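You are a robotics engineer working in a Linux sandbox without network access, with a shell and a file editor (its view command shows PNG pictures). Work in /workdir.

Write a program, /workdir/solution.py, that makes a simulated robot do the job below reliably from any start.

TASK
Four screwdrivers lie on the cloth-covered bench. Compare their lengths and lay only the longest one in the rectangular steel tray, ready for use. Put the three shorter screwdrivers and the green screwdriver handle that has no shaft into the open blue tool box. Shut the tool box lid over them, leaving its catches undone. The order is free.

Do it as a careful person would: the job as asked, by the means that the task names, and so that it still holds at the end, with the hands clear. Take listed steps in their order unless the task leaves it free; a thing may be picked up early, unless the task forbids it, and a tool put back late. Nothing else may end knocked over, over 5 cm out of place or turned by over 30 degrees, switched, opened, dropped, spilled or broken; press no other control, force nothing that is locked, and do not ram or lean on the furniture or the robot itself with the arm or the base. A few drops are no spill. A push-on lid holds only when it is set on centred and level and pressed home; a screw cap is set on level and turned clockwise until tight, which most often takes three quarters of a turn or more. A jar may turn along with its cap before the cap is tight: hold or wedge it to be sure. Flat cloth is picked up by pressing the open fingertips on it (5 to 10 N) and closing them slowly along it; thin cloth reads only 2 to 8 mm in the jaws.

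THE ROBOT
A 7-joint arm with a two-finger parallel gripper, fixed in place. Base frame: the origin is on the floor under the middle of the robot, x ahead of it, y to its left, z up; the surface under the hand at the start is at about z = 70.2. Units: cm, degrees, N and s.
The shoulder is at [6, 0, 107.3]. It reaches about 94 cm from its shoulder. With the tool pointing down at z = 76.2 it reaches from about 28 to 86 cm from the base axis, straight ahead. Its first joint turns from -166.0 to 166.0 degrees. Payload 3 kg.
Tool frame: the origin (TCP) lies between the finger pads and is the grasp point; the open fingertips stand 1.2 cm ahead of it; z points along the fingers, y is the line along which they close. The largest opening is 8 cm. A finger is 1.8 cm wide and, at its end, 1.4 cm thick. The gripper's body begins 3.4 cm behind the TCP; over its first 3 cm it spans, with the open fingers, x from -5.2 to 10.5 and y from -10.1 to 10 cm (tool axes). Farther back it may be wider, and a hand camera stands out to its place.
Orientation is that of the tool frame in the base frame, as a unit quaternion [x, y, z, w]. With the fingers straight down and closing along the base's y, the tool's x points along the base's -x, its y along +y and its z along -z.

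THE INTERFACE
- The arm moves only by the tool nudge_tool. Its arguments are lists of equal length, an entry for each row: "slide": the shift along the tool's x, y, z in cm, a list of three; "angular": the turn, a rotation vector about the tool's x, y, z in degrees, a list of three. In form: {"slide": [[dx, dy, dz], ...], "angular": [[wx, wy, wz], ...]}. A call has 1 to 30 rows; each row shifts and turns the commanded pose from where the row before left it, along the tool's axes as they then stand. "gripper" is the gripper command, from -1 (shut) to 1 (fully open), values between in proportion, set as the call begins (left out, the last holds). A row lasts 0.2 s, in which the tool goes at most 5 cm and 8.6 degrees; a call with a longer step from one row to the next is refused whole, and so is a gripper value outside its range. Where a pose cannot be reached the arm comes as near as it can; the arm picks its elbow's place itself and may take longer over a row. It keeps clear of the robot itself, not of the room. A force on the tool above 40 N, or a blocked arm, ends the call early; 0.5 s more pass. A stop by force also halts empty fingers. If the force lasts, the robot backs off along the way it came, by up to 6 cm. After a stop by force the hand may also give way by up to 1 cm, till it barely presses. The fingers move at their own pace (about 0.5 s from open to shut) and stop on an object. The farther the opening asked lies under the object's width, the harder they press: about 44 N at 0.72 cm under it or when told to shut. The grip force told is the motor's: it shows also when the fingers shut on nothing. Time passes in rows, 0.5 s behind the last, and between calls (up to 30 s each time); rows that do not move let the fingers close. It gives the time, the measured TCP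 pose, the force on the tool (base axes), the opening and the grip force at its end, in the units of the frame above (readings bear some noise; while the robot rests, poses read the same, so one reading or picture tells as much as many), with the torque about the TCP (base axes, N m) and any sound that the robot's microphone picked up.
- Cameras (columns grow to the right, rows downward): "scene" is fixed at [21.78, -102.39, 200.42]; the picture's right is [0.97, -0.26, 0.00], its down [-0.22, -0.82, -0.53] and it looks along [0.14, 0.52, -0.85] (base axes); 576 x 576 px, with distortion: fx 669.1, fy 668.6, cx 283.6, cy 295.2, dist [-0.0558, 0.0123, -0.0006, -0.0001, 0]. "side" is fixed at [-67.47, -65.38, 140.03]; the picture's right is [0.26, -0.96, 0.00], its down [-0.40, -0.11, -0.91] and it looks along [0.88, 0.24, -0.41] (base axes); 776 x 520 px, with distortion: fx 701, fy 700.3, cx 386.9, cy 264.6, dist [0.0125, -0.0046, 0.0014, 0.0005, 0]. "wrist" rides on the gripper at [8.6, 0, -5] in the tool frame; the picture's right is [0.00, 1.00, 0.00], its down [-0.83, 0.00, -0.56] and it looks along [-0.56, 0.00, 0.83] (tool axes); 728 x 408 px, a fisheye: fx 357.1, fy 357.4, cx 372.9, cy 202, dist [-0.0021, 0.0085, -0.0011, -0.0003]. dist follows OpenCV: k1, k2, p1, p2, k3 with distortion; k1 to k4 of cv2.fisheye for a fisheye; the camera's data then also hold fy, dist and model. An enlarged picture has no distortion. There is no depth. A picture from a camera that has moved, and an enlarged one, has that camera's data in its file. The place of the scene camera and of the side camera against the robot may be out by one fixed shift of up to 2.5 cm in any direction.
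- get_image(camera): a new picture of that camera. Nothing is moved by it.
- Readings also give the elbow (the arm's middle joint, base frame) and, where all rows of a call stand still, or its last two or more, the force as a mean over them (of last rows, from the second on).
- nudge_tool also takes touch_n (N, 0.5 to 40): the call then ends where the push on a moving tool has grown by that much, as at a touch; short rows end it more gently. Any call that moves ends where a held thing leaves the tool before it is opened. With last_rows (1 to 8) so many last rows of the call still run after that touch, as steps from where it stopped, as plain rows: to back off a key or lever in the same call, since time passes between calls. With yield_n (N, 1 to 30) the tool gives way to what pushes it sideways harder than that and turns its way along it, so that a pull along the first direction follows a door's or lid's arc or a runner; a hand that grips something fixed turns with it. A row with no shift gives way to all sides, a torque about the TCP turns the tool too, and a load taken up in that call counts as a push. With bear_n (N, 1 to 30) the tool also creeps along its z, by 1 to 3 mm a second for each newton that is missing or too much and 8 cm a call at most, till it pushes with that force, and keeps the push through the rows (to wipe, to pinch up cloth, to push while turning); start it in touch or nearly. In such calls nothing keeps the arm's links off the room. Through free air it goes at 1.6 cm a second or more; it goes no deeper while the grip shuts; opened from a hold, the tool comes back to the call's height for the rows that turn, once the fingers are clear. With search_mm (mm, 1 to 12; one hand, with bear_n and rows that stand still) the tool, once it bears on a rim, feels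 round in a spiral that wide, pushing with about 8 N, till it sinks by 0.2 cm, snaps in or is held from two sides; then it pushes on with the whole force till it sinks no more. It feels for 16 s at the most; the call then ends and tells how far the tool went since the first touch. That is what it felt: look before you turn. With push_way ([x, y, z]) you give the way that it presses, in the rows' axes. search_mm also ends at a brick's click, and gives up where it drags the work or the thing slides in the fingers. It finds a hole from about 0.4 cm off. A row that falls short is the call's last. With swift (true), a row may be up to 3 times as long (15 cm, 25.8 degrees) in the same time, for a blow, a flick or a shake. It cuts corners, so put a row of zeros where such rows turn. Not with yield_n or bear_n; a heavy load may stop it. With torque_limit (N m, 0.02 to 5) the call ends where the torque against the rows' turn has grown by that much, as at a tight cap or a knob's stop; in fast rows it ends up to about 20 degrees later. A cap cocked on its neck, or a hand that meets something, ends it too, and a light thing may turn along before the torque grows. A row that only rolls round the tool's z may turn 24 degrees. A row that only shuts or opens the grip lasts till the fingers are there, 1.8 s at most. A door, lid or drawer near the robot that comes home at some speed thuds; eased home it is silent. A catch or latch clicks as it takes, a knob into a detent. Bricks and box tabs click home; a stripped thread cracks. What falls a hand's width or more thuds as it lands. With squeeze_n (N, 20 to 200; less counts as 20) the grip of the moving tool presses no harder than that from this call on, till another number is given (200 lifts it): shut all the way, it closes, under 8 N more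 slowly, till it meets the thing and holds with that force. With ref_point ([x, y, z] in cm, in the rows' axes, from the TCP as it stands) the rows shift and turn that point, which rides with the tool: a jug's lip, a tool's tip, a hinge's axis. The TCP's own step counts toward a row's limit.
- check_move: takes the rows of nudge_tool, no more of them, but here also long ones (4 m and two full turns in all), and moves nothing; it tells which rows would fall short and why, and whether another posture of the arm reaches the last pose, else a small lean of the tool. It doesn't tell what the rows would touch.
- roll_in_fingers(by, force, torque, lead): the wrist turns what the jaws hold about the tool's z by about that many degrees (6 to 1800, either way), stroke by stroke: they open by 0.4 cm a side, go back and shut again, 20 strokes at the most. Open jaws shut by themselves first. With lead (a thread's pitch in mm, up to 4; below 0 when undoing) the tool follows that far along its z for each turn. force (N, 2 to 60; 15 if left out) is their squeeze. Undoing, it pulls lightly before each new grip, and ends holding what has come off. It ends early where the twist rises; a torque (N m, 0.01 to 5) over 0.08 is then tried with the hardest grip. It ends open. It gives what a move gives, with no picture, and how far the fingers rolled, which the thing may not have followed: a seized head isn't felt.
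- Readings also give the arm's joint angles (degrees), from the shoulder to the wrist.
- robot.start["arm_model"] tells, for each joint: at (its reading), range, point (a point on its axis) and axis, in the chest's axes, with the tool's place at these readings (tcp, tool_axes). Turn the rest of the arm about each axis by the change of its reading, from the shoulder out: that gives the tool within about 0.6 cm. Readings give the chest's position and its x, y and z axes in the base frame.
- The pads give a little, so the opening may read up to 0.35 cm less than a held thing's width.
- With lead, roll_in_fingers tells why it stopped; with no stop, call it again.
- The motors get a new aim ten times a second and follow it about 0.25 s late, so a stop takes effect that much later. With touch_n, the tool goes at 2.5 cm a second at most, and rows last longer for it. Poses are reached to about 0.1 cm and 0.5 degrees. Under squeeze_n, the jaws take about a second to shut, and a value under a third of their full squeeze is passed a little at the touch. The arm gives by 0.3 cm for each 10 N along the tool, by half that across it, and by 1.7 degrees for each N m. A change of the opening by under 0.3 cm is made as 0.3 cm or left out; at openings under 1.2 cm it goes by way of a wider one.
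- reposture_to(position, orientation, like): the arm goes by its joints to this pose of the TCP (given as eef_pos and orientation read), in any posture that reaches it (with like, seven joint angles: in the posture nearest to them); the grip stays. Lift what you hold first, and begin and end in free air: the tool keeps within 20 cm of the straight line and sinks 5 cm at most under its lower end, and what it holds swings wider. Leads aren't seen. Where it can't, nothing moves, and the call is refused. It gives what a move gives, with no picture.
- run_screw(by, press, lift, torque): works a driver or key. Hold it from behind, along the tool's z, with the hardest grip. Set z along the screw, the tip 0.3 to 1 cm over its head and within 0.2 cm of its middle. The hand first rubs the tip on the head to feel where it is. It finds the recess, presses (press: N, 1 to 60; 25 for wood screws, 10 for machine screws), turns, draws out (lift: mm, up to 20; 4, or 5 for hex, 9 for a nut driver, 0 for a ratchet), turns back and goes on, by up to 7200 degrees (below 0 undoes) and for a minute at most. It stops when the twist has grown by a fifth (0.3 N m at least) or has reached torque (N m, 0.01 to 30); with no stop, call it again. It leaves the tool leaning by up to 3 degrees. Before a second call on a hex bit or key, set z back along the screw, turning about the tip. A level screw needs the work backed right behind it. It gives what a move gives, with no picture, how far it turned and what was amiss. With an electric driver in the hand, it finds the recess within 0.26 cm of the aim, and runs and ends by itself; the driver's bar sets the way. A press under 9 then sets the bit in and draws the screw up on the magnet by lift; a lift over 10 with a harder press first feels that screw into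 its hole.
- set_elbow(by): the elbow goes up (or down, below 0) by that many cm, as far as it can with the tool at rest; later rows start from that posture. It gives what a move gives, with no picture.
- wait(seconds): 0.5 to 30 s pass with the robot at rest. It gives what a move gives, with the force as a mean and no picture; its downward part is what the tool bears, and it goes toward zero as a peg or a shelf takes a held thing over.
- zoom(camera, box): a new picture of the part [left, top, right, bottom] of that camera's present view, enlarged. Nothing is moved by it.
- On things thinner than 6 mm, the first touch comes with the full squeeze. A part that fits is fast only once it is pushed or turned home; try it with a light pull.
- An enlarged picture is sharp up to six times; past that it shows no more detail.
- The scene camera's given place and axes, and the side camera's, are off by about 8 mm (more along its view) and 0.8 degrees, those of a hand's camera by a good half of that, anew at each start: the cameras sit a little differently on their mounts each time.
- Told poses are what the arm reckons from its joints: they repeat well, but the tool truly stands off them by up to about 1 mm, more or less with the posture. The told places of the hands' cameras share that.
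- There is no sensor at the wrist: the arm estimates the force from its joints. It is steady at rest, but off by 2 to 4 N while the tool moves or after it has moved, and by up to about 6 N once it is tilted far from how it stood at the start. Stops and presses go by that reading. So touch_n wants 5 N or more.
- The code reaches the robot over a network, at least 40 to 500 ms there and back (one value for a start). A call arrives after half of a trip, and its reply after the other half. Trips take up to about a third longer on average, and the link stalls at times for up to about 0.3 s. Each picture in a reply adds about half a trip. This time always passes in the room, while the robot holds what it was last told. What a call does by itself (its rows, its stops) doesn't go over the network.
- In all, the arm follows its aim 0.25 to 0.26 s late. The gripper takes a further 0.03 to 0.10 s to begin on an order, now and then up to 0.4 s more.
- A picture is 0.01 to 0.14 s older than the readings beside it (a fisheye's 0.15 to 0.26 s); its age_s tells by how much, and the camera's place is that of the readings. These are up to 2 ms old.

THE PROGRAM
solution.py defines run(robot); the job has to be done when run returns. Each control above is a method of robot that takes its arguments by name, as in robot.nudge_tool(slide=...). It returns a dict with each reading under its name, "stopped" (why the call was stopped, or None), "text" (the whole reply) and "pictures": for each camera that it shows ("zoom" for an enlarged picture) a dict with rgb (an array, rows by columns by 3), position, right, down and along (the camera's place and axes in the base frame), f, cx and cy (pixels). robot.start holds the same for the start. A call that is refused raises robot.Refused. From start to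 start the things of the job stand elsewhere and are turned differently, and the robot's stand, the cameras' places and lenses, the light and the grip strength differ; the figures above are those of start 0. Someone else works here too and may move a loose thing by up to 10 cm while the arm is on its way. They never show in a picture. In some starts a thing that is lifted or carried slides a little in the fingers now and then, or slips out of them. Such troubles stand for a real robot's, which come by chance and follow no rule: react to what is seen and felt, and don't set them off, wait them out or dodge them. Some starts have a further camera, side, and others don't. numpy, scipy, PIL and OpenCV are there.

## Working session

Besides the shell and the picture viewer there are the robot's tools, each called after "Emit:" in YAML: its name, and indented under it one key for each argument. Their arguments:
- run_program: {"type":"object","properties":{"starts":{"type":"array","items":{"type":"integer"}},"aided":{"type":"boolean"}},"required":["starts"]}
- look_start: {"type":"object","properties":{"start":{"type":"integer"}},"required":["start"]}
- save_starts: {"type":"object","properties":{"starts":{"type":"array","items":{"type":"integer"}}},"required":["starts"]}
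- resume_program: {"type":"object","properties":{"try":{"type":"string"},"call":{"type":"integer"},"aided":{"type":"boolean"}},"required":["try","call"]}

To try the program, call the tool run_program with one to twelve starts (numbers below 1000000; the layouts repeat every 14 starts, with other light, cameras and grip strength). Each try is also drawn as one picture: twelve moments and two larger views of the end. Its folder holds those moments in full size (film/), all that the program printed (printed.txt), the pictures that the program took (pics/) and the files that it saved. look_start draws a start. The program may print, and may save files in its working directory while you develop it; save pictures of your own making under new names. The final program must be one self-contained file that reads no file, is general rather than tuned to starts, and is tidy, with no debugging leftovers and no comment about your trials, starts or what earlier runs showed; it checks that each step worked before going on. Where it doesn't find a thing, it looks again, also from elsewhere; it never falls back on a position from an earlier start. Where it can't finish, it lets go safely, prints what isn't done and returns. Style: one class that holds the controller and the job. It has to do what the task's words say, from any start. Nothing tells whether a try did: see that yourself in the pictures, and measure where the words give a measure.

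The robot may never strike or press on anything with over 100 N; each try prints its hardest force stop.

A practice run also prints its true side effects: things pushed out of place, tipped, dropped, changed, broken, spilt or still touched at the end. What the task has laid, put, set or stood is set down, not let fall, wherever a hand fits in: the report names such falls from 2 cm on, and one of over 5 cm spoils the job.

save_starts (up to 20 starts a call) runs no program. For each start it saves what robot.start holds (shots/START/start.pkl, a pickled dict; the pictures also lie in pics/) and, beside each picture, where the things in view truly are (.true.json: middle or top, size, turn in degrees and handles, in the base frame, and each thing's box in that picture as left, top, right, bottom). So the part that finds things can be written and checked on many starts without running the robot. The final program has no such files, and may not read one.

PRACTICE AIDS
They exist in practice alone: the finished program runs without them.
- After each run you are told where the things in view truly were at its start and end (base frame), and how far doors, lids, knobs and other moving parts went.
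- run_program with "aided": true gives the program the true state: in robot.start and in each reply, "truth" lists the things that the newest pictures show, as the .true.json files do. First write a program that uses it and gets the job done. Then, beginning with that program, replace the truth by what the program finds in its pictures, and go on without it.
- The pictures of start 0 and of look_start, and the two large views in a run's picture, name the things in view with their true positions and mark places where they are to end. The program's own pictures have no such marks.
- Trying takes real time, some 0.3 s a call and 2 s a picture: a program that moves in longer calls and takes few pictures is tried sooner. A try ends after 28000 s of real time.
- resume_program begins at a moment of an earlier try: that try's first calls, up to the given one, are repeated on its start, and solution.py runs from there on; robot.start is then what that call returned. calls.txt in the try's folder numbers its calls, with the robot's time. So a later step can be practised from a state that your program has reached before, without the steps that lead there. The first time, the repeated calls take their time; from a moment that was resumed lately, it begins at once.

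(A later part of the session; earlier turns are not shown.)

```bash
cd /workdir && sed -n 1,420p solution.py
```

```text
"""Lay the longest screwdriver in the steel tray, put the rest in the tool box and shut its lid.

The hand camera surveys the bench. Its pictures give the tools, the tray, the box and a depth map
of all else that stands about. Each grip, set-down and way between them is planned against that
map, and looked at before and after. Units are cm and degrees, in the robot's base frame.
"""
from types import SimpleNamespace

import cv2
import numpy as np
from scipy import ndimage
from scipy.optimize import least_squares
from scipy.spatial.transform import Rotation

X, Y, Z = np.eye(3)
BENCH = 70.2
CAMERA = np.array([8.6, 0, -5])
CAMERA_PITCH = 34

# A colour is a range of log(red/green), of log(blue/green) and of log(red/the cloth's red).
COLOURS = {
    'red': ((.42, 9), (-9, .15), (.3, 9)),
    'yellow': ((-.22, .3), (-9, -.65), (.3, 9)),
    'brown': ((.05, .38), (-.36, 0), (.15, 1.5)),
    'green': ((-9, -.15), (-9, -.25), (-9, .6)),
    'blue': ((-9, 0), (.22, 9), (-9, 9)),
}
# Handles by colour, measured from the butt: length, radius, height of the axis when lying, the
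# stretches that show the colour, the stretch to grip, and the least score that counts as found.
HANDLES = {
    'yellow': dict(handle=11, radius=1.45, rise=1.25, bands=[(0, 11)], grip=(4, 5.8), sure=.55),
    'brown': dict(handle=7.2, radius=.8, rise=.7, bands=[(0, 7.2)], grip=(2.2, 3.6), sure=.7),
    'red': dict(handle=6.7, radius=1.05, rise=.9, bands=[(0, 6.7)], grip=(2, 3), sure=.64),
    'green': dict(handle=9.2, radius=1.25, rise=1.05, bands=[(0, 9.2)], grip=(4, 5.2), sure=.38),
    'blue': dict(handle=5.3, radius=1.8, rise=1.65, bands=[(0, 1.3), (4.1, 5.3)], grip=(1.5, 2), sure=.45),
}
# In the box's shade a picture is brightened, and less counts as found. So it does where expected.
BOX_SHADE = 1.5
SURE_IN_BOX = .46
SURE_IF_EXPECTED = .3
# Half sizes of the floor and of the rim, the corners' radius, and the heights of floor and rim.
TRAY = dict(inner=np.array([12.6, 7.1]), outer=np.array([13.7, 8.1]), corner=2.3, floor=.4, rim=2.8)
BOX = dict(inner=np.array([17.3, 8.2]), outer=np.array([17.9, 8.85]), corner=1, floor=.4, rim=9.4)
HINGE = np.array([0, 9.1, 9.4])
# The lid's frame has x along the hinge, y toward the hinge and z out of the lid's top.
LID_LAYERS = ((.05, 0), (3.3, .55), (5.2, 1.05))
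LID_HALF = np.array([17.9, 8.9])
KEEPER = np.array([10, -18.85, .55])
KEEPER_WIDTH = 3.6

# Balls (x, y, z, radius) that cover the hand in the tool frame, and one finger from its pad on.
HAND = np.array([(0, y, z, 2.2) for y in np.linspace(-8, 8, 7) for z in (-5.5, -9.2)] + [
    (0, -9.1, -4.4, 1.2), (0, 9.1, -4.4, 1.2), (-3.9, 0, -6, 1.7), (-3.9, 0, -7.6, 1.7),
    (9.4, 0, -7, 2.1), (6.5, 0, -8.5, 1.1), (4, 0, -9.7, 1.2), (0, 6.5, -13.7, 2.6),
    (0, 0, -14, 4.6), (0, 0, -19, 4.6), (0, 0, -24.5, 4.6)])
FINGER = np.array([(-.35, .7, .55, .7), (.35, .7, .55, .7), (0, .95, -.9, 1), (0, 1.45, -2.5, 1.3)])
# Balls (back from the wrist, along the sixth joint's axis, radius) that cover the forearm.
FOREARM = np.array([(32, 0, 5.8), (27, 0, 5.8), (22.5, .5, 5.5), (19, 3.5, 4.2), (16, .5, 4.5),
                    (15, 6.5, 3), (11, 1, 4.2), (11.5, 8, 2.9), (8, 9, 2.9), (6, 1, 4.4),
                    (4.5, 9.5, 3.2), (0, 9, 4.7), (0, 4, 4.7), (0, -1.5, 4.7)])
MAP_CORNER = np.array([0, -110, 70.])
MAP_SHAPE = (112, 190, 70)
SWEEPS = (range(-72, 27, 14), range(-86, 83, 14))
SLOTS = (6.6, 2.2, -2.2, -6.6)
COST_LIMIT = 120


def unit(vector):
    return vector / np.linalg.norm(vector, axis=-1, keepdims=True)


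def step(value, width):
    """Rises from 0 to 1 over that width as the value passes zero."""
    return np.clip(value / width + .5, 0, 1)


def over(value, limit=0):
    return np.maximum(value - limit, 0)


def turn(axis, degrees):
    """Rotation matrices about one axis, for any array of angles."""
    cross = np.array([[0, -axis[2], axis[1]], [axis[2], 0, -axis[0]], [-axis[1], axis[0], 0]])
    angle = np.radians(degrees)[..., None, None]
    return np.eye(3) + np.sin(angle) * cross + (1 - np.cos(angle)) * (cross @ cross)


def apply(matrix, vector):
    return (matrix @ vector[..., None])[..., 0]


def aim(yaw, pitch):
    """Tool axes with the camera toward yaw and the fingers swung by pitch from down toward it."""
    return turn(Z, yaw) @ turn(-Y, pitch) * [1, -1, -1]


def block_gap(points, half, rounding=0):
    """Signed distance from points to a rounded block or rectangle about the origin."""
    out = np.abs(points) - (np.asarray(half) - rounding)
    return np.sqrt((over(out) ** 2).sum(-1)) + np.minimum(out.max(-1), 0) - rounding


def balls_in(origin, axes, balls):
    """Balls given in a frame, taken into the frame that holds it."""
    centres = balls[..., :3] @ axes.swapaxes(-1, -2) + origin[..., None, :]
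    return np.concatenate([centres, np.broadcast_to(balls[..., 3:], (*centres.shape[:-1], 1))], -1)


def contrast(gap, depth, margin):
    """Kernel that weighs a band inside an outline against a band outside it."""
    inside = step(-gap, .25) * step(gap + depth, .25)
    outside = step(gap, .25) * step(margin - gap, .25)
    return inside / inside.sum() - outside / outside.sum()


class Job:
    """The controller of the arm, and the job that it does."""

    def __init__(self, robot):
        self.robot = robot
        self.state = robot.start
        self.random = np.random.default_rng(0)
        model = robot.start['arm_model']
        chest, chest_axes = np.array(robot.start['chest position']), np.array(robot.start['chest axes'])
        self.rest = np.array(model['at'])
        self.low, self.high = np.array(model['range']).T
        self.joint_points = np.array(model['point']) @ chest_axes + chest
        self.joint_axes = unit(np.array(model['axis']) @ chest_axes)
        self.rest_tcp = np.array(model['tcp']) @ chest_axes + chest
        self.rest_axes = Rotation.from_matrix((np.array(model['tool_axes']) @ chest_axes).T).as_matrix()
        self.shoulder = self.joint_points[1]
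        self.lens = robot.start['pictures']['wrist']
        self.mount = np.zeros(6)
        self.cloth = np.full(3, 45.)
        self.bench = BENCH
        self.surface = self.seen_through = np.zeros(MAP_SHAPE, bool)
        self.clutter = self.field = np.full(MAP_SHAPE, 20, np.float32)
        self.tools = [SimpleNamespace(colour=colour, shaft=colour != 'green', butt=None, yaw=0.,
                                      length=look['handle'], home=None, slot=0, seen=False, laid=False, **look)
                      for colour, look in HANDLES.items()]
        self.tray = SimpleNamespace(name='tray', place=None, yaw=0., **TRAY)
        self.box = SimpleNamespace(name='tool box', place=None, yaw=0., lid=90., **BOX)
        self.held = None
        self.blocked = []

    # ---- Pictures ----

    def photo(self):
        """A picture from the hand camera at rest, with the fingers' place in it."""
        self.state = self.robot.wait(seconds=.5)
        picture = self.robot.get_image(camera='wrist')['pictures']['wrist']
        axes = np.array([picture['right'], picture['down'], picture['along']]).T
        fingers = balls_in(self.tcp, self.axes, self.gripping(self.state['gripper_width'], self.held))
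        return SimpleNamespace(rgb=picture['rgb'], place=np.array(picture['position']),
                               axes=Rotation.from_matrix(axes).as_matrix(), fingers=fingers)

    def camera(self, view):
        """The camera's true place and axes, with the error of its mount taken out."""
        error = Rotation.from_rotvec(self.mount[3:], degrees=True).as_matrix()
        return view.place + view.axes @ self.mount[:3], view.axes @ error

    def sample(self, view, points):
        """The colours that a view shows at a grid of points, with the cloth made grey, and which
        of the points it shows: those in the fisheye's circle that the hand leaves free."""
        place, axes = self.camera(view)
        lens, k = self.lens, self.lens['dist']
        rays = unit(((points - place) @ axes).astype(np.float32))
        off_axis = np.hypot(rays[..., :1], rays[..., 1:2]) + 1e-9
        angle = np.arctan2(off_axis, rays[..., 2:])
        bent = angle * np.polyval([k[3], k[2], k[1], k[0], 1], angle ** 2)
        where = rays[..., :2] * bent / off_axis * [lens['f'], lens['fy']] + [lens['cx'], lens['cy']]
        rgb = cv2.remap(view.rgb, where.astype(np.float32), None, cv2.INTER_LINEAR)
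        seen = ((where > 1) & (where < np.array(view.rgb.shape[1::-1]) - 2)).all(-1)
        seen &= (rays[..., 2] > .48) & (rays[..., 1] < .65 * rays[..., 2])
        for ball, radius in zip((view.fingers[:, :3] - place) @ axes, view.fingers[:, 3]):
            seen &= rays @ ball < np.sqrt(ball @ ball - (radius + .35) ** 2)
        return rgb * (45 / self.cloth).astype(np.float32), seen

    def blend(self, views, points):
        """The mean of views on a level grid, the steepest counting most. What lies at the
        grid's height stays sharp and all else blurs."""
        total, weight = 0, 0
        for view in views:
            rgb, seen = self.sample(view, points)
            share = (seen * unit(view.place - points)[..., 2] ** 4)[..., None]
            total, weight = total + share * rgb, weight + share
        seen = weight > 0
        return np.where(seen, total / (weight + 1e-9), 45).astype(np.float32), seen[..., 0]

    @staticmethod
    def grid(centre, reach, spacing):
        count = np.ceil(np.broadcast_to(reach, 2) / spacing).astype(int)
        x, y = np.mgrid[-count[0]:count[0] + 1, -count[1]:count[1] + 1] * spacing
        return np.stack([x, y, 0 * x], -1) + centre

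    @staticmethod
    def evenly_lit(rgb, spacing):
        """A picture with the sheen on the ground dimmed and the shade brightened."""
        ground = cv2.medianBlur(np.clip(rgb[..., 0], 1, 255).astype(np.uint8), int(8 / spacing) | 1)
        return rgb * np.clip(48 / ground, .6, 1.4)[..., None]

    @staticmethod
    def shows(rgb, colour):
        """How well each pixel has that colour, from 0 to 1."""
        red, green, blue = np.moveaxis(np.log(rgb + 10), -1, 0)
        fit = 1
        for value, (low, high), width in zip((red - green, blue - green, red - np.log(55)),
                                             COLOURS[colour], (.1, .12, .25)):
            fit = fit * step(np.minimum(value - low, high - value), width)
        return fit.astype(np.float32)

    @staticmethod
    def thin_steel(rgb, spacing, dark=False):
        """How much each pixel belongs to a thin bright (or dark) line, from 0 to 1."""
        disc = cv2.getStructuringElement(cv2.MORPH_ELLIPSE, (int(1 / spacing) | 1,) * 2)
        lines = cv2.morphologyEx(np.log(rgb[..., 0] + 10), cv2.MORPH_BLACKHAT if dark else cv2.MORPH_TOPHAT, disc)
        return step(lines - .3, .3)

    # ---- Calibration and the depth map ----

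    def calibrate(self, views):
        """Find the error of the camera's mount and the bench's height by making the cloth's
        pattern agree between views, and take the cloth's colour as grey."""
        spacing, half = .2, 12
        for slack in (14, 4):
            points = self.grid(np.array([45, -30, self.bench]), (35, 60), spacing)
            flats, cloth = [], []
            for view in views:
                rgb, seen = self.sample(view, points)
                seen &= unit(view.place - points)[..., 2] > .64
                cloth.append(rgb[seen][::20] * self.cloth / 45)
                room = ndimage.minimum_filter(seen, 2 * (slack + half) + 1, mode='constant')
                flats.append((cv2.GaussianBlur(rgb[..., 1], (0, 0), 1), room.astype(np.uint8)))
            matches = []
            for i, (flat, room) in enumerate(flats):
                corners = cv2.goodFeaturesToTrack(flat, 120, .02, 12, mask=room, blockSize=7)
                for column, row in [] if corners is None else corners[:, 0].astype(int):
                    patch = flat[row - half:row + half + 1, column - half:column + half + 1]
                    for j in [j for j in range(i + 1, len(views)) if flats[j][1][row, column]]:
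                        reach = half + slack
                        shift = self.patch_shift(patch, flats[j][0][row - reach:row + reach + 1,
                                                                    column - reach:column + reach + 1])
                        if shift is not None:
                            spot = points[row, column]
                            matches.append((i, j, *spot, *spot + np.append(shift, 0) * spacing))
            if len(matches) >= 40:
                self.fit_mount(views, np.array(matches))
        cloth = np.concatenate(cloth)
        cloth = cloth[cloth[:, 0] < np.percentile(cloth[:, 0], 60)]
        tint = np.ptp(np.log(cloth + 10), axis=1)
        self.cloth = np.median(cloth[tint < np.percentile(tint, 60)], axis=0)

    @staticmethod
    def patch_shift(patch, around):
        fit = cv2.matchTemplate(around, patch, cv2.TM_CCOEFF_NORMED)
        peak = np.array(np.unravel_index(fit.argmax(), fit.shape))
        if fit.max() < .93 or peak.min() == 0 or peak.max() == len(fit) - 1:
            return None
        before, after = (fit[tuple((peak + sign * np.eye(2, dtype=int)).T)] for sign in (-1, 1))
        return peak - len(fit) // 2 + .5 * (before - after) / (before + after - 2 * fit.max() - 1e-9)

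    def fit_mount(self, views, matches):
        pairs, spots = matches[:, :2].astype(int), matches[:, 2:].reshape(-1, 2, 3)

        def cameras():
            return (np.array(part)[pairs] for part in zip(*map(self.camera, views)))

        place, axes = cameras()
        rays = apply(axes.swapaxes(-1, -2), spots - place)

        def misfit(errors):
            self.mount = errors[:6]
            place, axes = cameras()
            way = apply(axes, rays)
            hits = place + way * (BENCH + errors[6] - place[..., 2:]) / way[..., 2:]
            return np.append((hits[:, 0] - hits[:, 1])[:, :2], errors * [.1, .1, .1, .1, .1, .1, .5])

        errors = np.append(self.mount, self.bench - BENCH)
        for loss in ('soft_l1', 'cauchy'):
            errors = least_squares(misfit, errors, loss=loss, f_scale=.1).x
        self.mount = errors[:6]
        self.bench = BENCH + (errors[6] if abs(errors[6]) > .5 else 0)

    def depth(self, first, second):
        """Depths from two neighbouring views (0 where unknown), and the camera they belong to."""
        (place, axes), (other, other_axes) = self.camera(first), self.camera(second)
        across = unit(other - place)
        down = unit(np.cross(axes[:, 2] + other_axes[:, 2], across))
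        axes = np.array([across, down, np.cross(across, down)]).T
        focal, width, height = 260, 600, 364
        scale = focal * np.linalg.norm(other - place)
        extra = int(np.ceil(scale / 17 / 16)) * 16
        rows, columns = np.mgrid[:height, :extra + width]
        rays = np.stack([columns - extra - width / 2, rows - height / 2, focal + 0 * rows], -1) / focal
        pictures, masks = [], []
        for view, origin in ((first, place), (second, other)):
            rgb, seen = self.sample(view, origin + rays @ axes.T)
            rgb = np.where(seen[..., None], rgb, self.random.uniform(20, 90, rgb.shape))
            pictures.append(np.clip(20 * np.sqrt(cv2.GaussianBlur(rgb, (0, 0), .7)), 0, 255).astype(np.uint8))
            masks.append(ndimage.minimum_filter(seen, 9))
        matcher = cv2.StereoSGBM_create(0, extra, 5, P1=600, P2=4000, disp12MaxDiff=1, preFilterCap=31,
                                        uniquenessRatio=12, speckleWindowSize=120, speckleRange=1,
                                        mode=cv2.STEREO_SGBM_MODE_HH)
        shift = matcher.compute(*pictures) / 16
        sound = (shift > 4) & masks[0] & masks[1][rows, over(columns - over(shift)).astype(int)]
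        depths = np.where(sound, scale / np.maximum(shift, 1), 0)[:, extra:]
        return SimpleNamespace(depths=depths, rays=rays[:, extra:], place=place, axes=axes, focal=focal)

    def map_room(self, pairs):
        """Note the cells of the map in which a surface was seen, and those that were seen through."""
        cells = np.moveaxis(np.indices(MAP_SHAPE), 0, -1) + MAP_CORNER
        hits, misses = np.zeros((2, *MAP_SHAPE), np.int8)
        for pair in pairs:
            eye = self.depth(*pair)
            points = (eye.rays * eye.depths[..., None])[eye.depths > 0] @ eye.axes.T + eye.place
            index = np.rint(points - MAP_CORNER).astype(int)
            count = np.zeros(MAP_SHAPE, np.float32)
            np.add.at(count, tuple(index[((index >= 0) & (index < MAP_SHAPE)).all(1)].T), 1)
            hits += (count > 0) & (27 * ndimage.uniform_filter(count, 3) > 20)
            local = ((cells - eye.place) @ eye.axes).reshape(MAP_SHAPE[0], -1, 3).astype(np.float32)
            where = eye.focal * local[..., :2] / np.maximum(local[..., 2:], 1)
            where += np.array(eye.depths.shape[::-1], np.float32) / 2
            nearest = ndimage.minimum_filter(eye.depths, 3).astype(np.float32)
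            beyond = cv2.remap(nearest, where, None, cv2.INTER_NEAREST) - local[..., 2]
            misses += ((beyond > 2) & (local[..., 2] > 1)).reshape(MAP_SHAPE)
        surface = (hits > 0) & (ndimage.maximum_filter(hits, 3) > misses) & (cells[..., 2] > self.bench + 2.3)
        labels, _ = ndimage.label(surface, np.ones((3, 3, 3)))
        surface &= (np.bincount(labels.ravel(), hits.ravel() - 1) >= 25)[labels]
        self.surface, self.seen_through = surface, misses > 0

    # ---- Finding things ----

    def match(self, views, centre, reach, size, evidence, kernels, yaws):
        """The best (score, place, yaw) of a pattern on a level plane: coarsely, then finely.
        evidence turns a picture into maps, and kernels gives the pattern's weights for each."""
        for spacing in (.25, .08):
            local = self.grid(0, size, spacing)
            points = self.grid(centre, np.add(reach, size), spacing)
            rgb, seen = self.blend(views, points)
            maps = [np.where(seen, layer, np.float32(.3)) for layer in evidence(rgb, points, spacing)]
            best = (-np.inf,)
            for yaw in yaws:
                weights = kernels((local @ turn(Z, yaw))[..., :2])
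                score = sum(cv2.matchTemplate(layer, kernel.astype(np.float32), cv2.TM_CCORR)
                            for layer, kernel in zip(maps, weights))
                if score.max() > best[0]:
                    peak = np.array(np.unravel_index(score.argmax(), score.shape)) + len(local) // 2
                    best = score.max(), points[tuple(peak)], yaw
            centre, reach, yaws = best[1], .8, best[2] + np.arange(-5., 5.1)
        return best

    def match_tool(self, tool, views, centre, reach, swing):
        """The best match of a tool's handle about a point, turned by up to swing from how it lay."""
        middle = tool.handle / 2

        def evidence(rgb, points, spacing):
            lit = self.evenly_lit(rgb, spacing) * np.where(self.margin(self.box, points) > 0, BOX_SHADE, 1)[..., None]
            mirrored = (self.margin(self.tray, points) > 1) * self.thin_steel(rgb, spacing, dark=True)
            steel = np.maximum(self.thin_steel(rgb, spacing), mirrored)
            return [self.shows(lit, tool.colour), steel][:1 + tool.shaft]

        def kernels(local):
            bands = np.min([block_gap(local - [(a + b) / 2 - middle, 0], [(b - a) / 2, .9 * tool.radius], .5)
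                            for a, b in tool.bands], axis=0)
            beyond = step(-block_gap(np.abs(local) - [middle + 1.9, 0], [1.3, .9 * tool.radius]), .25)
            shaft, behind = (contrast(block_gap(local - [side * (middle + 1.9), 0], [1.4, .2]), 1, .8)
                             for side in (1, -1))
            return contrast(bands, 9, .9) - .6 * beyond / beyond.sum(), .4 * shaft - .15 * behind

        height = self.support(centre) + tool.rise
        return self.match(views, np.append(centre[:2], height), reach, middle + 4.5,
                          evidence, kernels, tool.yaw + np.arange(-swing, swing, 6))

    def find_tool(self, tool, views, centre, reach, expected=False):
        """Look for a tool about a point, and take its place if it's there. Returns the likeliest
        spot either way."""
        score, place, yaw = self.match_tool(tool, views, centre, reach, 180)
        sure = SURE_IN_BOX if self.holder_at(place) is self.box else tool.sure
        if expected:
            near = self.match_tool(tool, views, centre, 4, 36)
            if score < max(sure, near[0] + .15):
                (score, place, yaw), sure = near, SURE_IF_EXPECTED
        tool.seen = score >= sure
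        if tool.seen:
            tool.yaw = yaw if tool.shaft else tool.yaw + (yaw - tool.yaw + 90) % 180 - 90
            tool.butt = place - tool.handle / 2 * turn(Z, tool.yaw)[:, 0]
            tool.butt[2] = self.support(place) + tool.rise
        return place

    def measure(self, tool, views):
        """The length from the butt to where the line of bright steel ends."""
        spacing = .1
        local = self.grid(np.array([tool.handle + 10, 0, 0]), (10, 2), spacing)
        steel = self.thin_steel(self.blend(views, local @ turn(Z, tool.yaw).T + tool.butt)[0], spacing)
        along = np.arange(len(steel))
        lines = [ndimage.map_coordinates(steel, [along, steel.shape[1] // 2 + offset + slope * along], order=1)
                 for offset in (-1, 0, 1) for slope in np.linspace(-.03, .03, 13)]
        return tool.handle + spacing * np.cumsum(np.array(lines) - .45, axis=1).max(0).argmax()

    def match_tray(self, views, centre, reach):
        """The best match of the tray's bright rim about a point."""
        tray = self.tray
        return self.match(views, np.append(centre[:2], self.bench + tray.rim), reach, 17,
                          lambda rgb, *_: [step(np.log((rgb[..., 0] + 10) / 55) - .5, .6)],
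                          lambda local: [contrast(block_gap(local, tray.outer, tray.corner), .7, .9)],
                          range(0, 180, 4))

    def find_tray(self, views, centre, reach, sure=.45):
        """Look for the tray about a point, and take its place if it's there."""
        score, place, yaw = self.match_tray(views, centre, reach)
        if score >= sure:
            self.tray.place, self.tray.yaw = place - self.tray.rim * Z, yaw
        return score >= sure

    def lid_frame(self, place, yaw, angle):
        return place + turn(Z, yaw) @ HINGE, turn(Z, yaw) @ turn(-X, angle)

    def blue_outline(self, view, centre):
        """The edge of the largest blue patch, on a plane through the centre that faces the camera."""
        place = self.camera(view)[0]
```

```bash
cd /workdir && sed -n 420,830p solution.py
```

```text
        place = self.camera(view)[0]
        ahead = unit(centre - place)
        right = unit(np.cross(ahead, Z))
        axes = np.array([right, np.cross(ahead, right), ahead]).T
        local = self.grid(np.linalg.norm(centre - place) * Z, 30, .15)
        rgb, seen = self.sample(view, local @ axes.T + place)
        blue = seen & (self.shows(cv2.GaussianBlur(rgb, (0, 0), .8), 'blue') > .5)
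        patches = cv2.findContours(blue.astype(np.uint8), cv2.RETR_EXTERNAL, cv2.CHAIN_APPROX_NONE)[0]
        edge = max(patches, key=cv2.contourArea, default=None)
        if edge is None or cv2.contourArea(edge) < 5000:
            return None
        columns, rows = edge[::5, 0].T
        points = local[rows, columns][ndimage.minimum_filter(seen, 7, mode='constant')[rows, columns]]
        return (place, axes, points) if len(points) > 40 else None

    def fit_box(self, views, centre, guesses):
        """Fit the box's (x, y, yaw, lid angle) to the blue lid's outline. None if it doesn't fit."""
        outlines = [outline for view in views if (outline := self.blue_outline(view, centre))]
        corners = np.array([(*(side * (LID_HALF - inset - cut) - [0, 9]), height)
                            for height, inset in LID_LAYERS for cut in ([0, .6], [.6, 0])
                            for side in np.array([[1, 1], [1, -1], [-1, 1], [-1, -1]])])

        def misfit(pose):
            hinge, lid_axes = self.lid_frame(np.append(pose[:2], self.bench), *pose[2:])
            gaps = []
            for place, axes, points in outlines:
                shadow = (corners @ lid_axes.T + hinge - place) @ axes
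                shadow = shadow[:, :2] * points[0, 2] / np.maximum(shadow[:, 2:], 1)
                hull = shadow[cv2.convexHull(shadow.astype(np.float32), returnPoints=False)[:, 0]]
                normals = unit(np.roll(hull, -1, 0) - hull)[:, ::-1] * [1, -1]
                gaps.append((points[:, :2] @ normals.T - (hull * normals).sum(1)).max(1))
            return np.concatenate(gaps)

        if not outlines:
            return None
        fits = [least_squares(misfit, guess, loss='soft_l1', f_scale=.5, max_nfev=30) for guess in guesses]
        fits = [least_squares(misfit, fit.x, loss='cauchy', f_scale=.2, max_nfev=30) for fit in fits]
        fits = [fit for fit in fits if -10 < fit.x[3] < 115]
        best = min(fits, key=lambda fit: fit.cost * (1.5 - self.rim_support(fit.x)), default=None)
        return best.x if best and np.median(np.abs(best.fun)) < .4 else None

    def rim_support(self, pose):
        """How much of the box's front rim at this pose the depth map bears out, from 0 to 1."""
        rim = np.linspace([-17, -8.8, BOX['rim'] - 1], [17, -8.8, BOX['rim'] - 1], 30)
        cells = rim @ turn(Z, pose[2]).T + [*pose[:2], self.bench] - MAP_CORNER
        return np.mean(ndimage.map_coordinates(self.surface.astype(np.float32), cells.T, order=1) > 0)

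    def find_box(self, views, centre, reach):
        """Look for the open box about a point, and take its place if it's there."""
        points = self.grid(np.append(centre[:2], self.bench + 18), reach, 1)
        blue = ndimage.gaussian_filter(self.shows(self.blend(views, points)[0], 'blue'), 8, mode='constant')
        centre = points[np.unravel_index(blue.argmax(), blue.shape)]
        pose = self.fit_box(views, centre, [(*(centre - 12 * turn(Z, yaw)[:, 1])[:2], yaw, 98)
                                            for yaw in range(0, 360, 30)])
        if pose is not None:
            self.box.place, self.box.yaw, self.box.lid = np.append(pose[:2], self.bench), *pose[2:]
        return pose is not None

    def holder_at(self, point):
        return next((holder for holder in (self.tray, self.box) if self.margin(holder, point) > 0), None)

    def support(self, point):
        """The height of what a tool at this point lies on."""
        holder = self.holder_at(point)
        return self.bench + (holder.floor if holder else 0)

    @staticmethod
    def margin(holder, points):
        """How far inside the rim of the tray or the box points lie."""
        return -block_gap(((points - holder.place) @ turn(Z, holder.yaw))[..., :2], holder.outer)

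    # ---- The arm and what is in its way ----

    def forward(self, joints):
        """The TCP, the tool's axes, and a point and the direction of each joint's axis."""
        axes, shift = np.broadcast_to(np.eye(3), (*joints.shape[:-1], 3, 3)), 0
        points, lines = [], []
        for point, line, angle in zip(self.joint_points, self.joint_axes, np.moveaxis(joints - self.rest, -1, 0)):
            points.append(axes @ point + shift)
            lines.append(axes @ line)
            axes = axes @ turn(line, angle)
            shift = points[-1] - axes @ point
        return axes @ self.rest_tcp + shift, axes @ self.rest_axes, np.stack(points, -2), np.stack(lines, -2)

    def inverse(self, tcp, axes, swivel):
        """Joint angles for tool poses with the third joint at swivel, and the cost of missing
        the pose or of nearing a joint's limit."""
        bearing = np.degrees(np.arctan2(tcp[..., 1] - self.shoulder[1], tcp[..., 0] - self.shoulder[0]))
        spin = (bearing - np.degrees(np.arctan2(-axes[..., 0, 1], axes[..., 1, 1])) + 225) % 360 - 225
        joints = np.stack(np.broadcast_arrays(bearing - .6 * swivel, 30., swivel, 90., 0., 55., spin), -1)
        low, high = np.maximum(self.low + 2, [-180] * 3 + [30] + [-360] * 3), self.high - 2
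        free = [0, 1, 3, 4, 5, 6]
        for _ in range(9):
            at, facing, points, lines = self.forward(joints)
            error = np.concatenate([tcp - at, 10 * np.cross(facing, axes, axis=-2).sum(-1)], -1)
            slopes = np.concatenate([np.cross(lines, at[..., None, :] - points), 20 * lines], -1)[..., free, :]
            change = np.linalg.solve(slopes @ slopes.swapaxes(-1, -2) + np.eye(6), slopes @ error[..., None])[..., 0]
            joints[..., free] += np.degrees(change) / np.maximum(np.abs(change).max(-1, keepdims=True) / .45, 1)
            joints = np.clip(joints, low, high)
        at, facing = self.forward(joints)[:2]
        miss = np.linalg.norm(tcp - at, axis=-1) + 14 * np.linalg.norm(facing - axes, axis=(-1, -2))
        tight = over(10 - np.minimum(joints - low, high - joints)) ** 2
        return joints, 150 * over(miss, .03) + .04 * tight.sum(-1) + (swivel / 40) ** 2

    @staticmethod
    def gripping(opening, grip=None):
        """Balls for the fingers and for what they hold, in the tool frame."""
        finger = FINGER + np.multiply.outer(opening, [[0, .5, 0, 0]])
        parts = [finger, finger * [1, -1, 1, 1]] + ([grip.load] if grip else [])
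        shape = np.broadcast_shapes(*(part.shape[:-2] for part in parts))
        return np.concatenate([np.broadcast_to(part, shape + part.shape[-2:]) for part in parts], -2)

    @staticmethod
    def tool_balls(tool):
        """Balls for a tool, with x along it from the butt."""
        handle = np.linspace(tool.radius, tool.handle - tool.radius, 5)
        shaft = np.linspace(tool.handle + 1, max(tool.length, tool.handle + 4.3) - .3, 5 * tool.shaft)
        return np.array([(x, 0, 0, tool.radius) for x in handle] + [(x, 0, 0, .35) for x in shaft])

    def body(self, joints, tip):
        """Balls for the forearm, the hand and then the given ones at its tip, in the base frame."""
        tcp, axes, points, lines = self.forward(joints)
        forearm = balls_in(points[..., 4, :], np.stack([-lines[..., 4, :], lines[..., 5, :], 0 * tcp], -1),
                           np.insert(FOREARM, 2, 0, axis=1))
        return np.concatenate([forearm, balls_in(tcp, axes, HAND), balls_in(tcp, axes, tip)], -2)

    def gaps(self, balls):
        """How far balls are from all that stands on or about the bench."""
        cells = np.moveaxis(balls[..., :3] - MAP_CORNER, -1, 0)
        return ndimage.map_coordinates(self.field, cells, order=1, mode='nearest') - balls[..., 3]

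    def crowding(self, balls, room=1.):
        """The cost of an arm, as body gives it, coming close to things; more room may be asked."""
        gaps = self.gaps(balls)
        arm = len(FOREARM) + len(HAND)
        gaps[..., :arm] = np.minimum(gaps, balls[..., 2] - balls[..., 3] - self.bench)[..., :arm]
        wanted = np.full(gaps.shape[-1], 1.7)
        wanted[:len(FOREARM)], wanted[arm:arm + 2 * len(FINGER)] = 2.8, .9
        lack = over(room * wanted - gaps) ** 2
        return .4 * lack.sum(-1) + 3 * lack.max(-1) + 100 * over(-gaps.min(-1))

    def lid_blocks(self, angle):
        """The lid's shell and its carrying handle, as (centre, axes, half sizes, rounding)."""
        hinge, axes = self.lid_frame(self.box.place, self.box.yaw, angle)
        return [(hinge + axes @ [0, -9, 1.2], axes, [*LID_HALF, 1.2], .3),
                (hinge + axes @ [0, -9, 3.2], axes, [*LID_HALF - .3, 2], 1.5),
                (hinge + axes @ [0, -9, 7.3], axes, [7, 1, 2.1], .8)]

    def blocks(self, tools, lid=True):
        """The tray's and the box's walls, the catches, the lid and these tools as blocks."""
        blocks = self.lid_blocks(self.box.lid) if lid else []
        for holder in (self.tray, self.box):
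            axes, straight = turn(Z, holder.yaw), holder.outer - holder.corner
            for side in turn(Z, np.arange(0, 360, 45)):
                outward = np.rint(side[:2, 0])
                centre = np.append(outward * straight + side[:2, 0] * (holder.corner - .2), holder.rim / 2)
                half = [.2, .41 * holder.corner + straight[outward == 0].sum(), holder.rim / 2]
                blocks.append((holder.place + axes @ centre, axes @ side, half, 0))
        axes = turn(Z, self.box.yaw)
        blocks += [(self.box.place + axes @ [x, -11.5, 6.6], axes, [2.2, 2.8, .9], 0) for x in (-10, 10)]
        for tool in [tool for tool in tools if tool.butt is not None]:
            axes, length = turn(Z, tool.yaw), self.tool_balls(tool)[-1, 0] + .3
            blocks += [(tool.butt + axes[:, 0] * span / 2, axes, [span / 2, radius, radius], radius)
                       for span, radius in ((tool.handle, tool.radius), (length, .35))]
        return blocks

    @staticmethod
    def with_blocks(field, blocks):
        """A map of distances with these blocks drawn in."""
        field = field.copy()
        for centre, axes, half, rounding in blocks:
            reach = np.abs(axes) @ half + 11
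            first, last = (np.clip(centre - MAP_CORNER + sign * reach, 0, MAP_SHAPE).astype(int) for sign in (-1, 1))
            window = tuple(map(slice, first, last))
            cells = np.moveaxis(np.mgrid[window], 0, -1) + MAP_CORNER
            field[window] = np.minimum(field[window], block_gap((cells - centre) @ axes, half, rounding))
        return field

    def map_clutter(self):
        """Distances to all but the things of the job. A surface is solid down to the bench, or a
        slab if there was a view under it. The wall and its ledge stand right behind the box."""
        known = self.with_blocks(np.full(MAP_SHAPE, 20, np.float32), self.blocks(self.tools))
        cells = np.moveaxis(np.indices(MAP_SHAPE), 0, -1) + MAP_CORNER
        in_tray = (self.margin(self.tray, cells) > 1.5) & (cells[..., 2] < self.bench + 8)
        surface = self.surface & (known > 2) & ~in_tray & (self.margin(self.box, cells) <= 0)
        labels, _ = ndimage.label(surface, np.ones((3, 3, 3)))
        surface &= (np.bincount(labels.ravel()) >= 15)[labels]
        under = np.maximum.accumulate(surface[..., ::-1], axis=2)[..., ::-1]
        slab = ndimage.maximum_filter1d(surface, 5, origin=-2)
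        overhang = np.maximum.accumulate(self.seen_through, axis=2) | (cells[..., 2] < self.bench + 4)
        solid = surface | (slab | under & ~overhang) & ~self.seen_through & (known > 2)
        wall = max(centre[0] + np.abs(axes[0]) @ half for centre, axes, half, _ in self.blocks([]))
        self.clutter = self.with_blocks(ndimage.distance_transform_edt(~solid).astype(np.float32) - .6, [
            (np.array([wall + 10, 0, 100]), np.eye(3), [10, 150, 60], 0),
            (np.array([wall + 10, 0, 150]), np.eye(3), [21, 150, 31], 0),
            (self.shoulder - [2, 0, 15], np.eye(3), [12, 11, 30], 8)])

    def update_field(self, without=None, lid=True):
        self.field = self.with_blocks(self.clutter, self.blocks([t for t in self.tools if t is not without], lid))

    # ---- Planning ----

    def optimise(self, cost, rounds, size=120, **bounds):
        """Differential evolution. cost takes arrays of trial values by name and gives their
        costs and the plans that they stand for; the best plan is returned."""
        low, high = np.array(list(bounds.values()), float).T

        def rate(trials):
            return cost(SimpleNamespace(**dict(zip(bounds, np.moveaxis(low + trials * (high - low), -1, 0)))))

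        pool = self.random.random((12 * size, len(bounds)))
        costs = rate(pool)[0]
        keep = np.argsort(costs)[:size]
        pool, costs = pool[keep], costs[keep]
        for _ in range(rounds):
            leaders = pool[np.argsort(costs)[self.random.integers(size // 5, size=size)]]
            first, second = pool[self.random.integers(size, size=(2, size))]
            stride = self.random.uniform(.3, .9, (size, 1))
            trials = np.clip(pool + stride * (leaders - pool + first - second), 0, 1)
            trials = np.where(self.random.random(pool.shape) < .8, trials, pool)
            rates = rate(trials)[0]
            pool[rates < costs], costs = trials[rates < costs], np.minimum(rates, costs)
        best, plan = rate(pool[costs.argmin()])
        return SimpleNamespace(cost=float(best), **plan)

    def make_grip(self, tool, flip, along, depth, pitch):
        """A grip across the handle, so far from the butt and so deep along the fingers, with the
        camera toward the tip or (flip) the butt. It holds the hand's pose in the tool's frame."""
        axes = aim(180 * flip, pitch)
        tcp = along[..., None] * X - depth[..., None] * axes[..., 2]
        back = axes.swapaxes(-1, -2)
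        load = balls_in(-apply(back, tcp), back, self.tool_balls(tool))
        near = np.linalg.norm(load[..., None, :3] - HAND[:, :3], axis=-1) - load[..., 3:] - HAND[:, 3]
        cost = 30 * over(.5 - near.min((-1, -2))) + 6 * depth + 10 * over(depth, .5) ** 2 + (pitch / 35) ** 2
        return SimpleNamespace(tool=tool, flip=flip, along=along, tcp=tcp, axes=axes, load=load, cost=cost)

    def stance(self, grip, butt, axes, swivel, floor, opening):
        """The arm with its hand on a tool that lies so, and the cost of that and of the last
        stretch of the way there."""
        tcp, hand = butt + apply(axes, grip.tcp), axes @ grip.axes
        joints, cost = self.inverse(tcp, hand, swivel)
        dip = np.abs(hand[..., 2, :])
        lowest = tcp[..., 2] - dip @ [.9, 1.4, 1.2] - dip[..., 1] * opening / 2
        cost = cost + 100 * over(floor + .03 - lowest) + 30 * over(floor + .2 - lowest) ** 2
        for failed in self.blocked:
            apart = np.linalg.norm(tcp - failed.tcp, axis=-1) / 6 + np.linalg.norm(hand - failed.axes, axis=(-1, -2))
            cost = cost + 40 * over(1 - apart)
        near = tcp + 3 * axes[..., 2]
        return SimpleNamespace(tcp=tcp, axes=hand, near=near, joints=joints, swivel=swivel, butt=butt,
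                               tool_axes=axes, opening=opening, cost=cost)

    def rate_pick(self, grip, roll, skew, left, right, swivel):
        """The stance for a pick, rolled about the handle and skew to it, with that much play to
        its left and right. The fingers square the tool up as they shut."""
        tool, slant = grip.tool, np.radians(np.abs(skew))
        axes = turn(Z, tool.yaw + skew) @ turn(X, roll)
        centred = tool.butt + grip.along[..., None] * (turn(Z, tool.yaw)[:, 0] - axes[..., 0])
        butt = centred + (left - right)[..., None] / 2 * axes[..., 1]
        opening = 2 * tool.radius / np.cos(slant) + 1.8 * np.tan(slant) + left + right
        pick = self.stance(grip, butt, axes, swivel, tool.butt[2] - tool.rise, opening)
        balls = self.body(pick.joints, self.gripping(opening, grip))
        shut = self.gaps(balls_in(centred + apply(axes, grip.tcp), pick.axes, self.gripping(2 * tool.radius - .4)))
        pick.gap = np.minimum(self.gaps(balls[..., :-len(self.tool_balls(tool)), :]).min(-1), shut.min(-1))
        pick.cost += 100 * over(-shut.min(-1))
        pick.cost += self.crowding(balls) + (roll / 12) ** 2 + np.abs(skew) * tool.length / 50 + (skew / 15) ** 2
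        balls[..., :3] += (pick.near - pick.tcp)[..., None, :]
        pick.cost += .5 * self.crowding(balls) + 12 * ((.8 - left) ** 2 + (.8 - right) ** 2)
        pick.choice = roll, skew, left, right, swivel
        return pick

    def rate_put(self, grip, trial, slot):
        tool, holder = grip.tool, grip.tool.home
        outline = self.tool_balls(tool)
        ends = np.array([0, outline[-1, 0] + outline[-1, 3]])
        axes = turn(Z, trial.yaw + 180 * grip.flip) @ turn(Y, trial.slope) @ turn(X, trial.roll)
        fall = trial.drop + ends[1] / 2 * np.abs(axes[..., 2, 0])
        spot = np.stack([trial.x, trial.y, holder.floor + tool.rise + fall], -1)
        butt = holder.place + spot @ turn(Z, holder.yaw).T - ends[1] / 2 * axes[..., 0]
        put = self.stance(grip, butt, axes, trial.swivel, self.bench + holder.floor, 2 * tool.radius + .8)
        tips = (butt[..., None, :] + ends[:, None] * axes[..., None, :, 0] - holder.place) @ turn(Z, holder.yaw)
        spare = holder.inner - np.abs(tips[..., :2])
        put.cost += 100 * over(.3 - spare.min((-1, -2))) + .7 * (over(2.6 - spare) ** 2).sum((-1, -2))
        put.cost += 5 * fall + 12 * over(fall, 1.7) + 100 * over(fall, 4.2) + (trial.roll / 12) ** 2
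        put.cost += .25 * (trial.x - slot) ** 2
        balls = self.body(put.joints, self.gripping(put.opening, grip))
        put.cost += self.crowding(balls)
        for height in range(0, int(holder.rim), 4):
            lift = put.near - put.tcp + height * Z
            put.cost += .3 * self.crowding(balls + np.insert(lift, 3, 0, axis=-1)[..., None, :])
        put.fall = fall
        return put

    def plan_transfer(self, tool, slot, grip=None):
        """The grip, the pick and the set-down of a tool; only the set-down if the grip is given."""
        def cost(trial):
            plan = dict(grip=grip or self.make_grip(tool, flip, trial.along, trial.depth, trial.pitch))
            plan['put'] = self.rate_put(plan['grip'], trial, slot)
            if not grip:
                plan['pick'] = self.rate_pick(plan['grip'], trial.pick_roll, trial.skew, trial.left,
                                              trial.right, trial.pick_swivel)
            return sum(part.cost for part in plan.values()), plan

        bounds = dict(x=(-10, 10), y=(-3, 3), slope=(-30, 30), roll=(-25, 25), drop=(0, 4), swivel=(-70, 70))
        if not grip:
            bounds.update(along=tool.grip, depth=(-.35, .9), pitch=(-20, 45), pick_roll=(-25, 25),
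                          skew=(-20, 20), left=(.2, .9), right=(.2, .9), pick_swivel=(-70, 70))
        plans = []
        for yaw in (-90, 90):
            for flip in (grip.flip,) if grip else (0, 1):
                plans.append(self.optimise(cost, 70, yaw=(yaw, yaw + 180), **bounds))
        return min(plans, key=lambda plan: plan.cost)

    def plan_shove(self, tool):
        """How to bear on a hemmed-in handle with shut fingers, and the shift that rolls it free."""
        lying = turn(Z, tool.yaw)
        shifts = np.multiply.outer([[1, 2, 3, 4], [-1, -2, -3, -4]], lying[:, 1])
        room = self.gaps(balls_in(tool.butt + shifts, lying, self.tool_balls(tool))).min(-1)
        shift = shifts[np.minimum.accumulate(room[:, 1:], 1).sum(1).argmax(), -1]

        def cost(trial):
            grip = self.make_grip(tool, 0, trial.along, np.array(tool.radius + 1.2), trial.pitch)
            axes = turn(Z, tool.yaw + trial.skew) @ turn(X, trial.roll)
            butt = tool.butt + trial.along[..., None] * (lying[:, 0] - axes[..., 0])
            stance = self.stance(grip, butt, axes, trial.swivel, tool.butt[2] - tool.rise, 0)
            balls = self.body(stance.joints, self.gripping(0))
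            total = stance.cost + (trial.pitch / 10) ** 2 + (trial.roll / 10) ** 2
            total += sum(self.crowding(balls + np.append(way, 0)) for way in (3 * Z, 0 * Z, shift - tool.rise * Z))
            return total, dict(grip=grip, stance=stance, shift=shift)

        return self.optimise(cost, 30, 50, along=tool.grip, skew=(-180, 180), pitch=(-30, 45),
                             roll=(-25, 25), swivel=(-70, 70))

    def plan_hover(self, grip, stance):
        """A pose over a stance with a free way down, from which the camera sees the handle."""
        ends = stance.butt + np.outer([-1.5, grip.tool.handle + 2.5], stance.tool_axes[:, 0])

        def cost(trial):
            offset = np.stack([trial.x, trial.y, trial.z], -1)
            way = stance.near + offset[..., None, :] * np.linspace(.25, 1, 4)[:, None]
            joints, strain = self.inverse(way, stance.axes, stance.swivel)
            balls = self.body(joints, self.gripping(stance.opening, grip))
            rays = (ends - way[..., -1:, :]) @ stance.axes - CAMERA
            off_axis = np.degrees(np.arctan2(-rays[..., 0], rays[..., 2])) - CAMERA_PITCH
            hidden = over(np.abs(off_axis + 2), 24) ** 2 + over(60 * np.abs(unit(rays)[..., 1]), 25) ** 2
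            total = (strain + self.crowding(balls)).mean(-1) + .1 * self.crowding(balls[..., -1, :, :], 2)
            total += .05 * hidden.sum(-1) + .03 * ((offset - 9 * Z) ** 2).sum(-1)
            return total, dict(tcp=way[..., -1, :], joints=joints[..., -1, :])

        return self.optimise(cost, 15, 30, x=(-14, 14), y=(-14, 14), z=(2, 16))

    def plan_look(self, point, distance, bearing):
        """Joint angles for a clear view down on a point, from about that bearing."""
        def cost(trial):
            lean = turn(Z, trial.bearing) @ turn(Y, trial.lean)
            axes = lean @ aim(trial.spin, CAMERA_PITCH + 5)
            sight = point + np.linspace(8, distance, 12)[:, None] * lean[..., None, :, 2]
            joints, strain = self.inverse(sight[..., -1, :] - axes @ CAMERA, axes, trial.swivel)
            total = strain + self.crowding(self.body(joints, self.tip()), 2)
            total += 5 * over(2 - self.gaps(np.insert(sight, 3, 0, axis=-1))).sum(-1)
            total += .003 * np.abs(joints - self.state['joint angles']).sum(-1)
            return total + 20 * np.linalg.norm(lean[..., 2] - wanted, axis=-1) ** 2, dict(joints=joints)

        wanted = (turn(Z, bearing) @ turn(Y, 12))[:, 2]
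        return self.optimise(cost, 25, 50, bearing=(0, 360), lean=(0, 50), spin=(0, 360), swivel=(-40, 40)).joints

    def plan_lid(self):
        """How to pinch one of the lid's keepers by its ends and lead it down. The keeper can swivel
        between the fingers, so the hand need follow only a part of the lid's turn."""
        def arc(trial, count):
            share = np.linspace(0, 1, count)
            angles = self.box.lid + np.multiply.outer(trial.end - self.box.lid, share)
            pitch = np.stack([trial.first, trial.middle, trial.last], -1) @ [
                (1 - share) ** 2, 2 * share * (1 - share), share ** 2]
            hinge, lid = self.lid_frame(self.box.place, self.box.yaw, angles)
            axes = aim(self.box.yaw + facing, pitch)
            return hinge + lid @ (KEEPER * [side, 1, 1]) - .65 * axes[..., 2], axes, angles, lid

        def cost(trial):
            tcp, axes, angles, lid = arc(trial, 7)
            swivelled = np.degrees(np.arccos(np.clip((axes[..., 2] * lid[..., 1]).sum(-1), -1, 1)))
            order = [0, *range(7), 6]
            tcp, axes, angles = tcp[..., order, :], axes[..., order, :, :], angles[..., order]
            tcp[..., [0, -1], :] -= 5 * axes[..., 2][..., [0, -1], :]
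            joints, strain = self.inverse(tcp, axes, trial.swivel[..., None])
            arm = self.body(joints, FINGER[:0])
            to_lid = np.min([block_gap((arm[..., :3] - centre[..., None, :]) @ turned, half, rounding)
                             for centre, turned, half, rounding in self.lid_blocks(angles)], 0) - arm[..., 3]
            each = strain + self.crowding(arm, 1.3) + 8 * over(1.5 - to_lid.min(-1)) ** 2
            total = each.mean(-1) + each.max(-1) + 1.2 * trial.end + 4 * over(swivelled.max(-1), 80)
            total += .008 * (over(swivelled[..., [0, -1]], 35) ** 2).sum(-1)
            total += .01 * np.ptp(joints, axis=-2).sum(-1)
            whole = arc(trial, 30) if trial.end.ndim == 0 else [None] * 3
            return total, dict(start=joints[..., 0, :], tcp=whole[0], axes=whole[1], end=trial.end)

        plans = []
        for side in (-1, 1):
            for facing in (-90, 90):
                plans.append(self.optimise(cost, 35, 40, first=(-70, 80), middle=(-70, 80), last=(-70, 80),
                                           end=(1.5, 50), swivel=(-50, 50)))
        return min(plans, key=lambda plan: plan.cost)

    def rate_leg(self, first, second):
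        """The cost of going straight from some joint angles to others, and the gaps on the way.
        A load is kept low."""
        joints = np.linspace(*np.broadcast_arrays(first, second), 32, axis=-2)
        balls = self.body(joints, self.tip())
        height = (balls[..., 2] - balls[..., 3]).min(-1) - self.bench
        each = self.crowding(balls, 2) + over(6 - height) ** 2 + over(joints[..., 3], 162)
        length = np.linalg.norm(np.diff(balls[..., -1, :3], axis=-2), axis=-1).sum(-1)
        total = each.max(-1) + each.mean(-1) + length * (.03 + .003 * bool(self.held) * height.mean(-1))
        return total, self.gaps(balls).min(-1)
```

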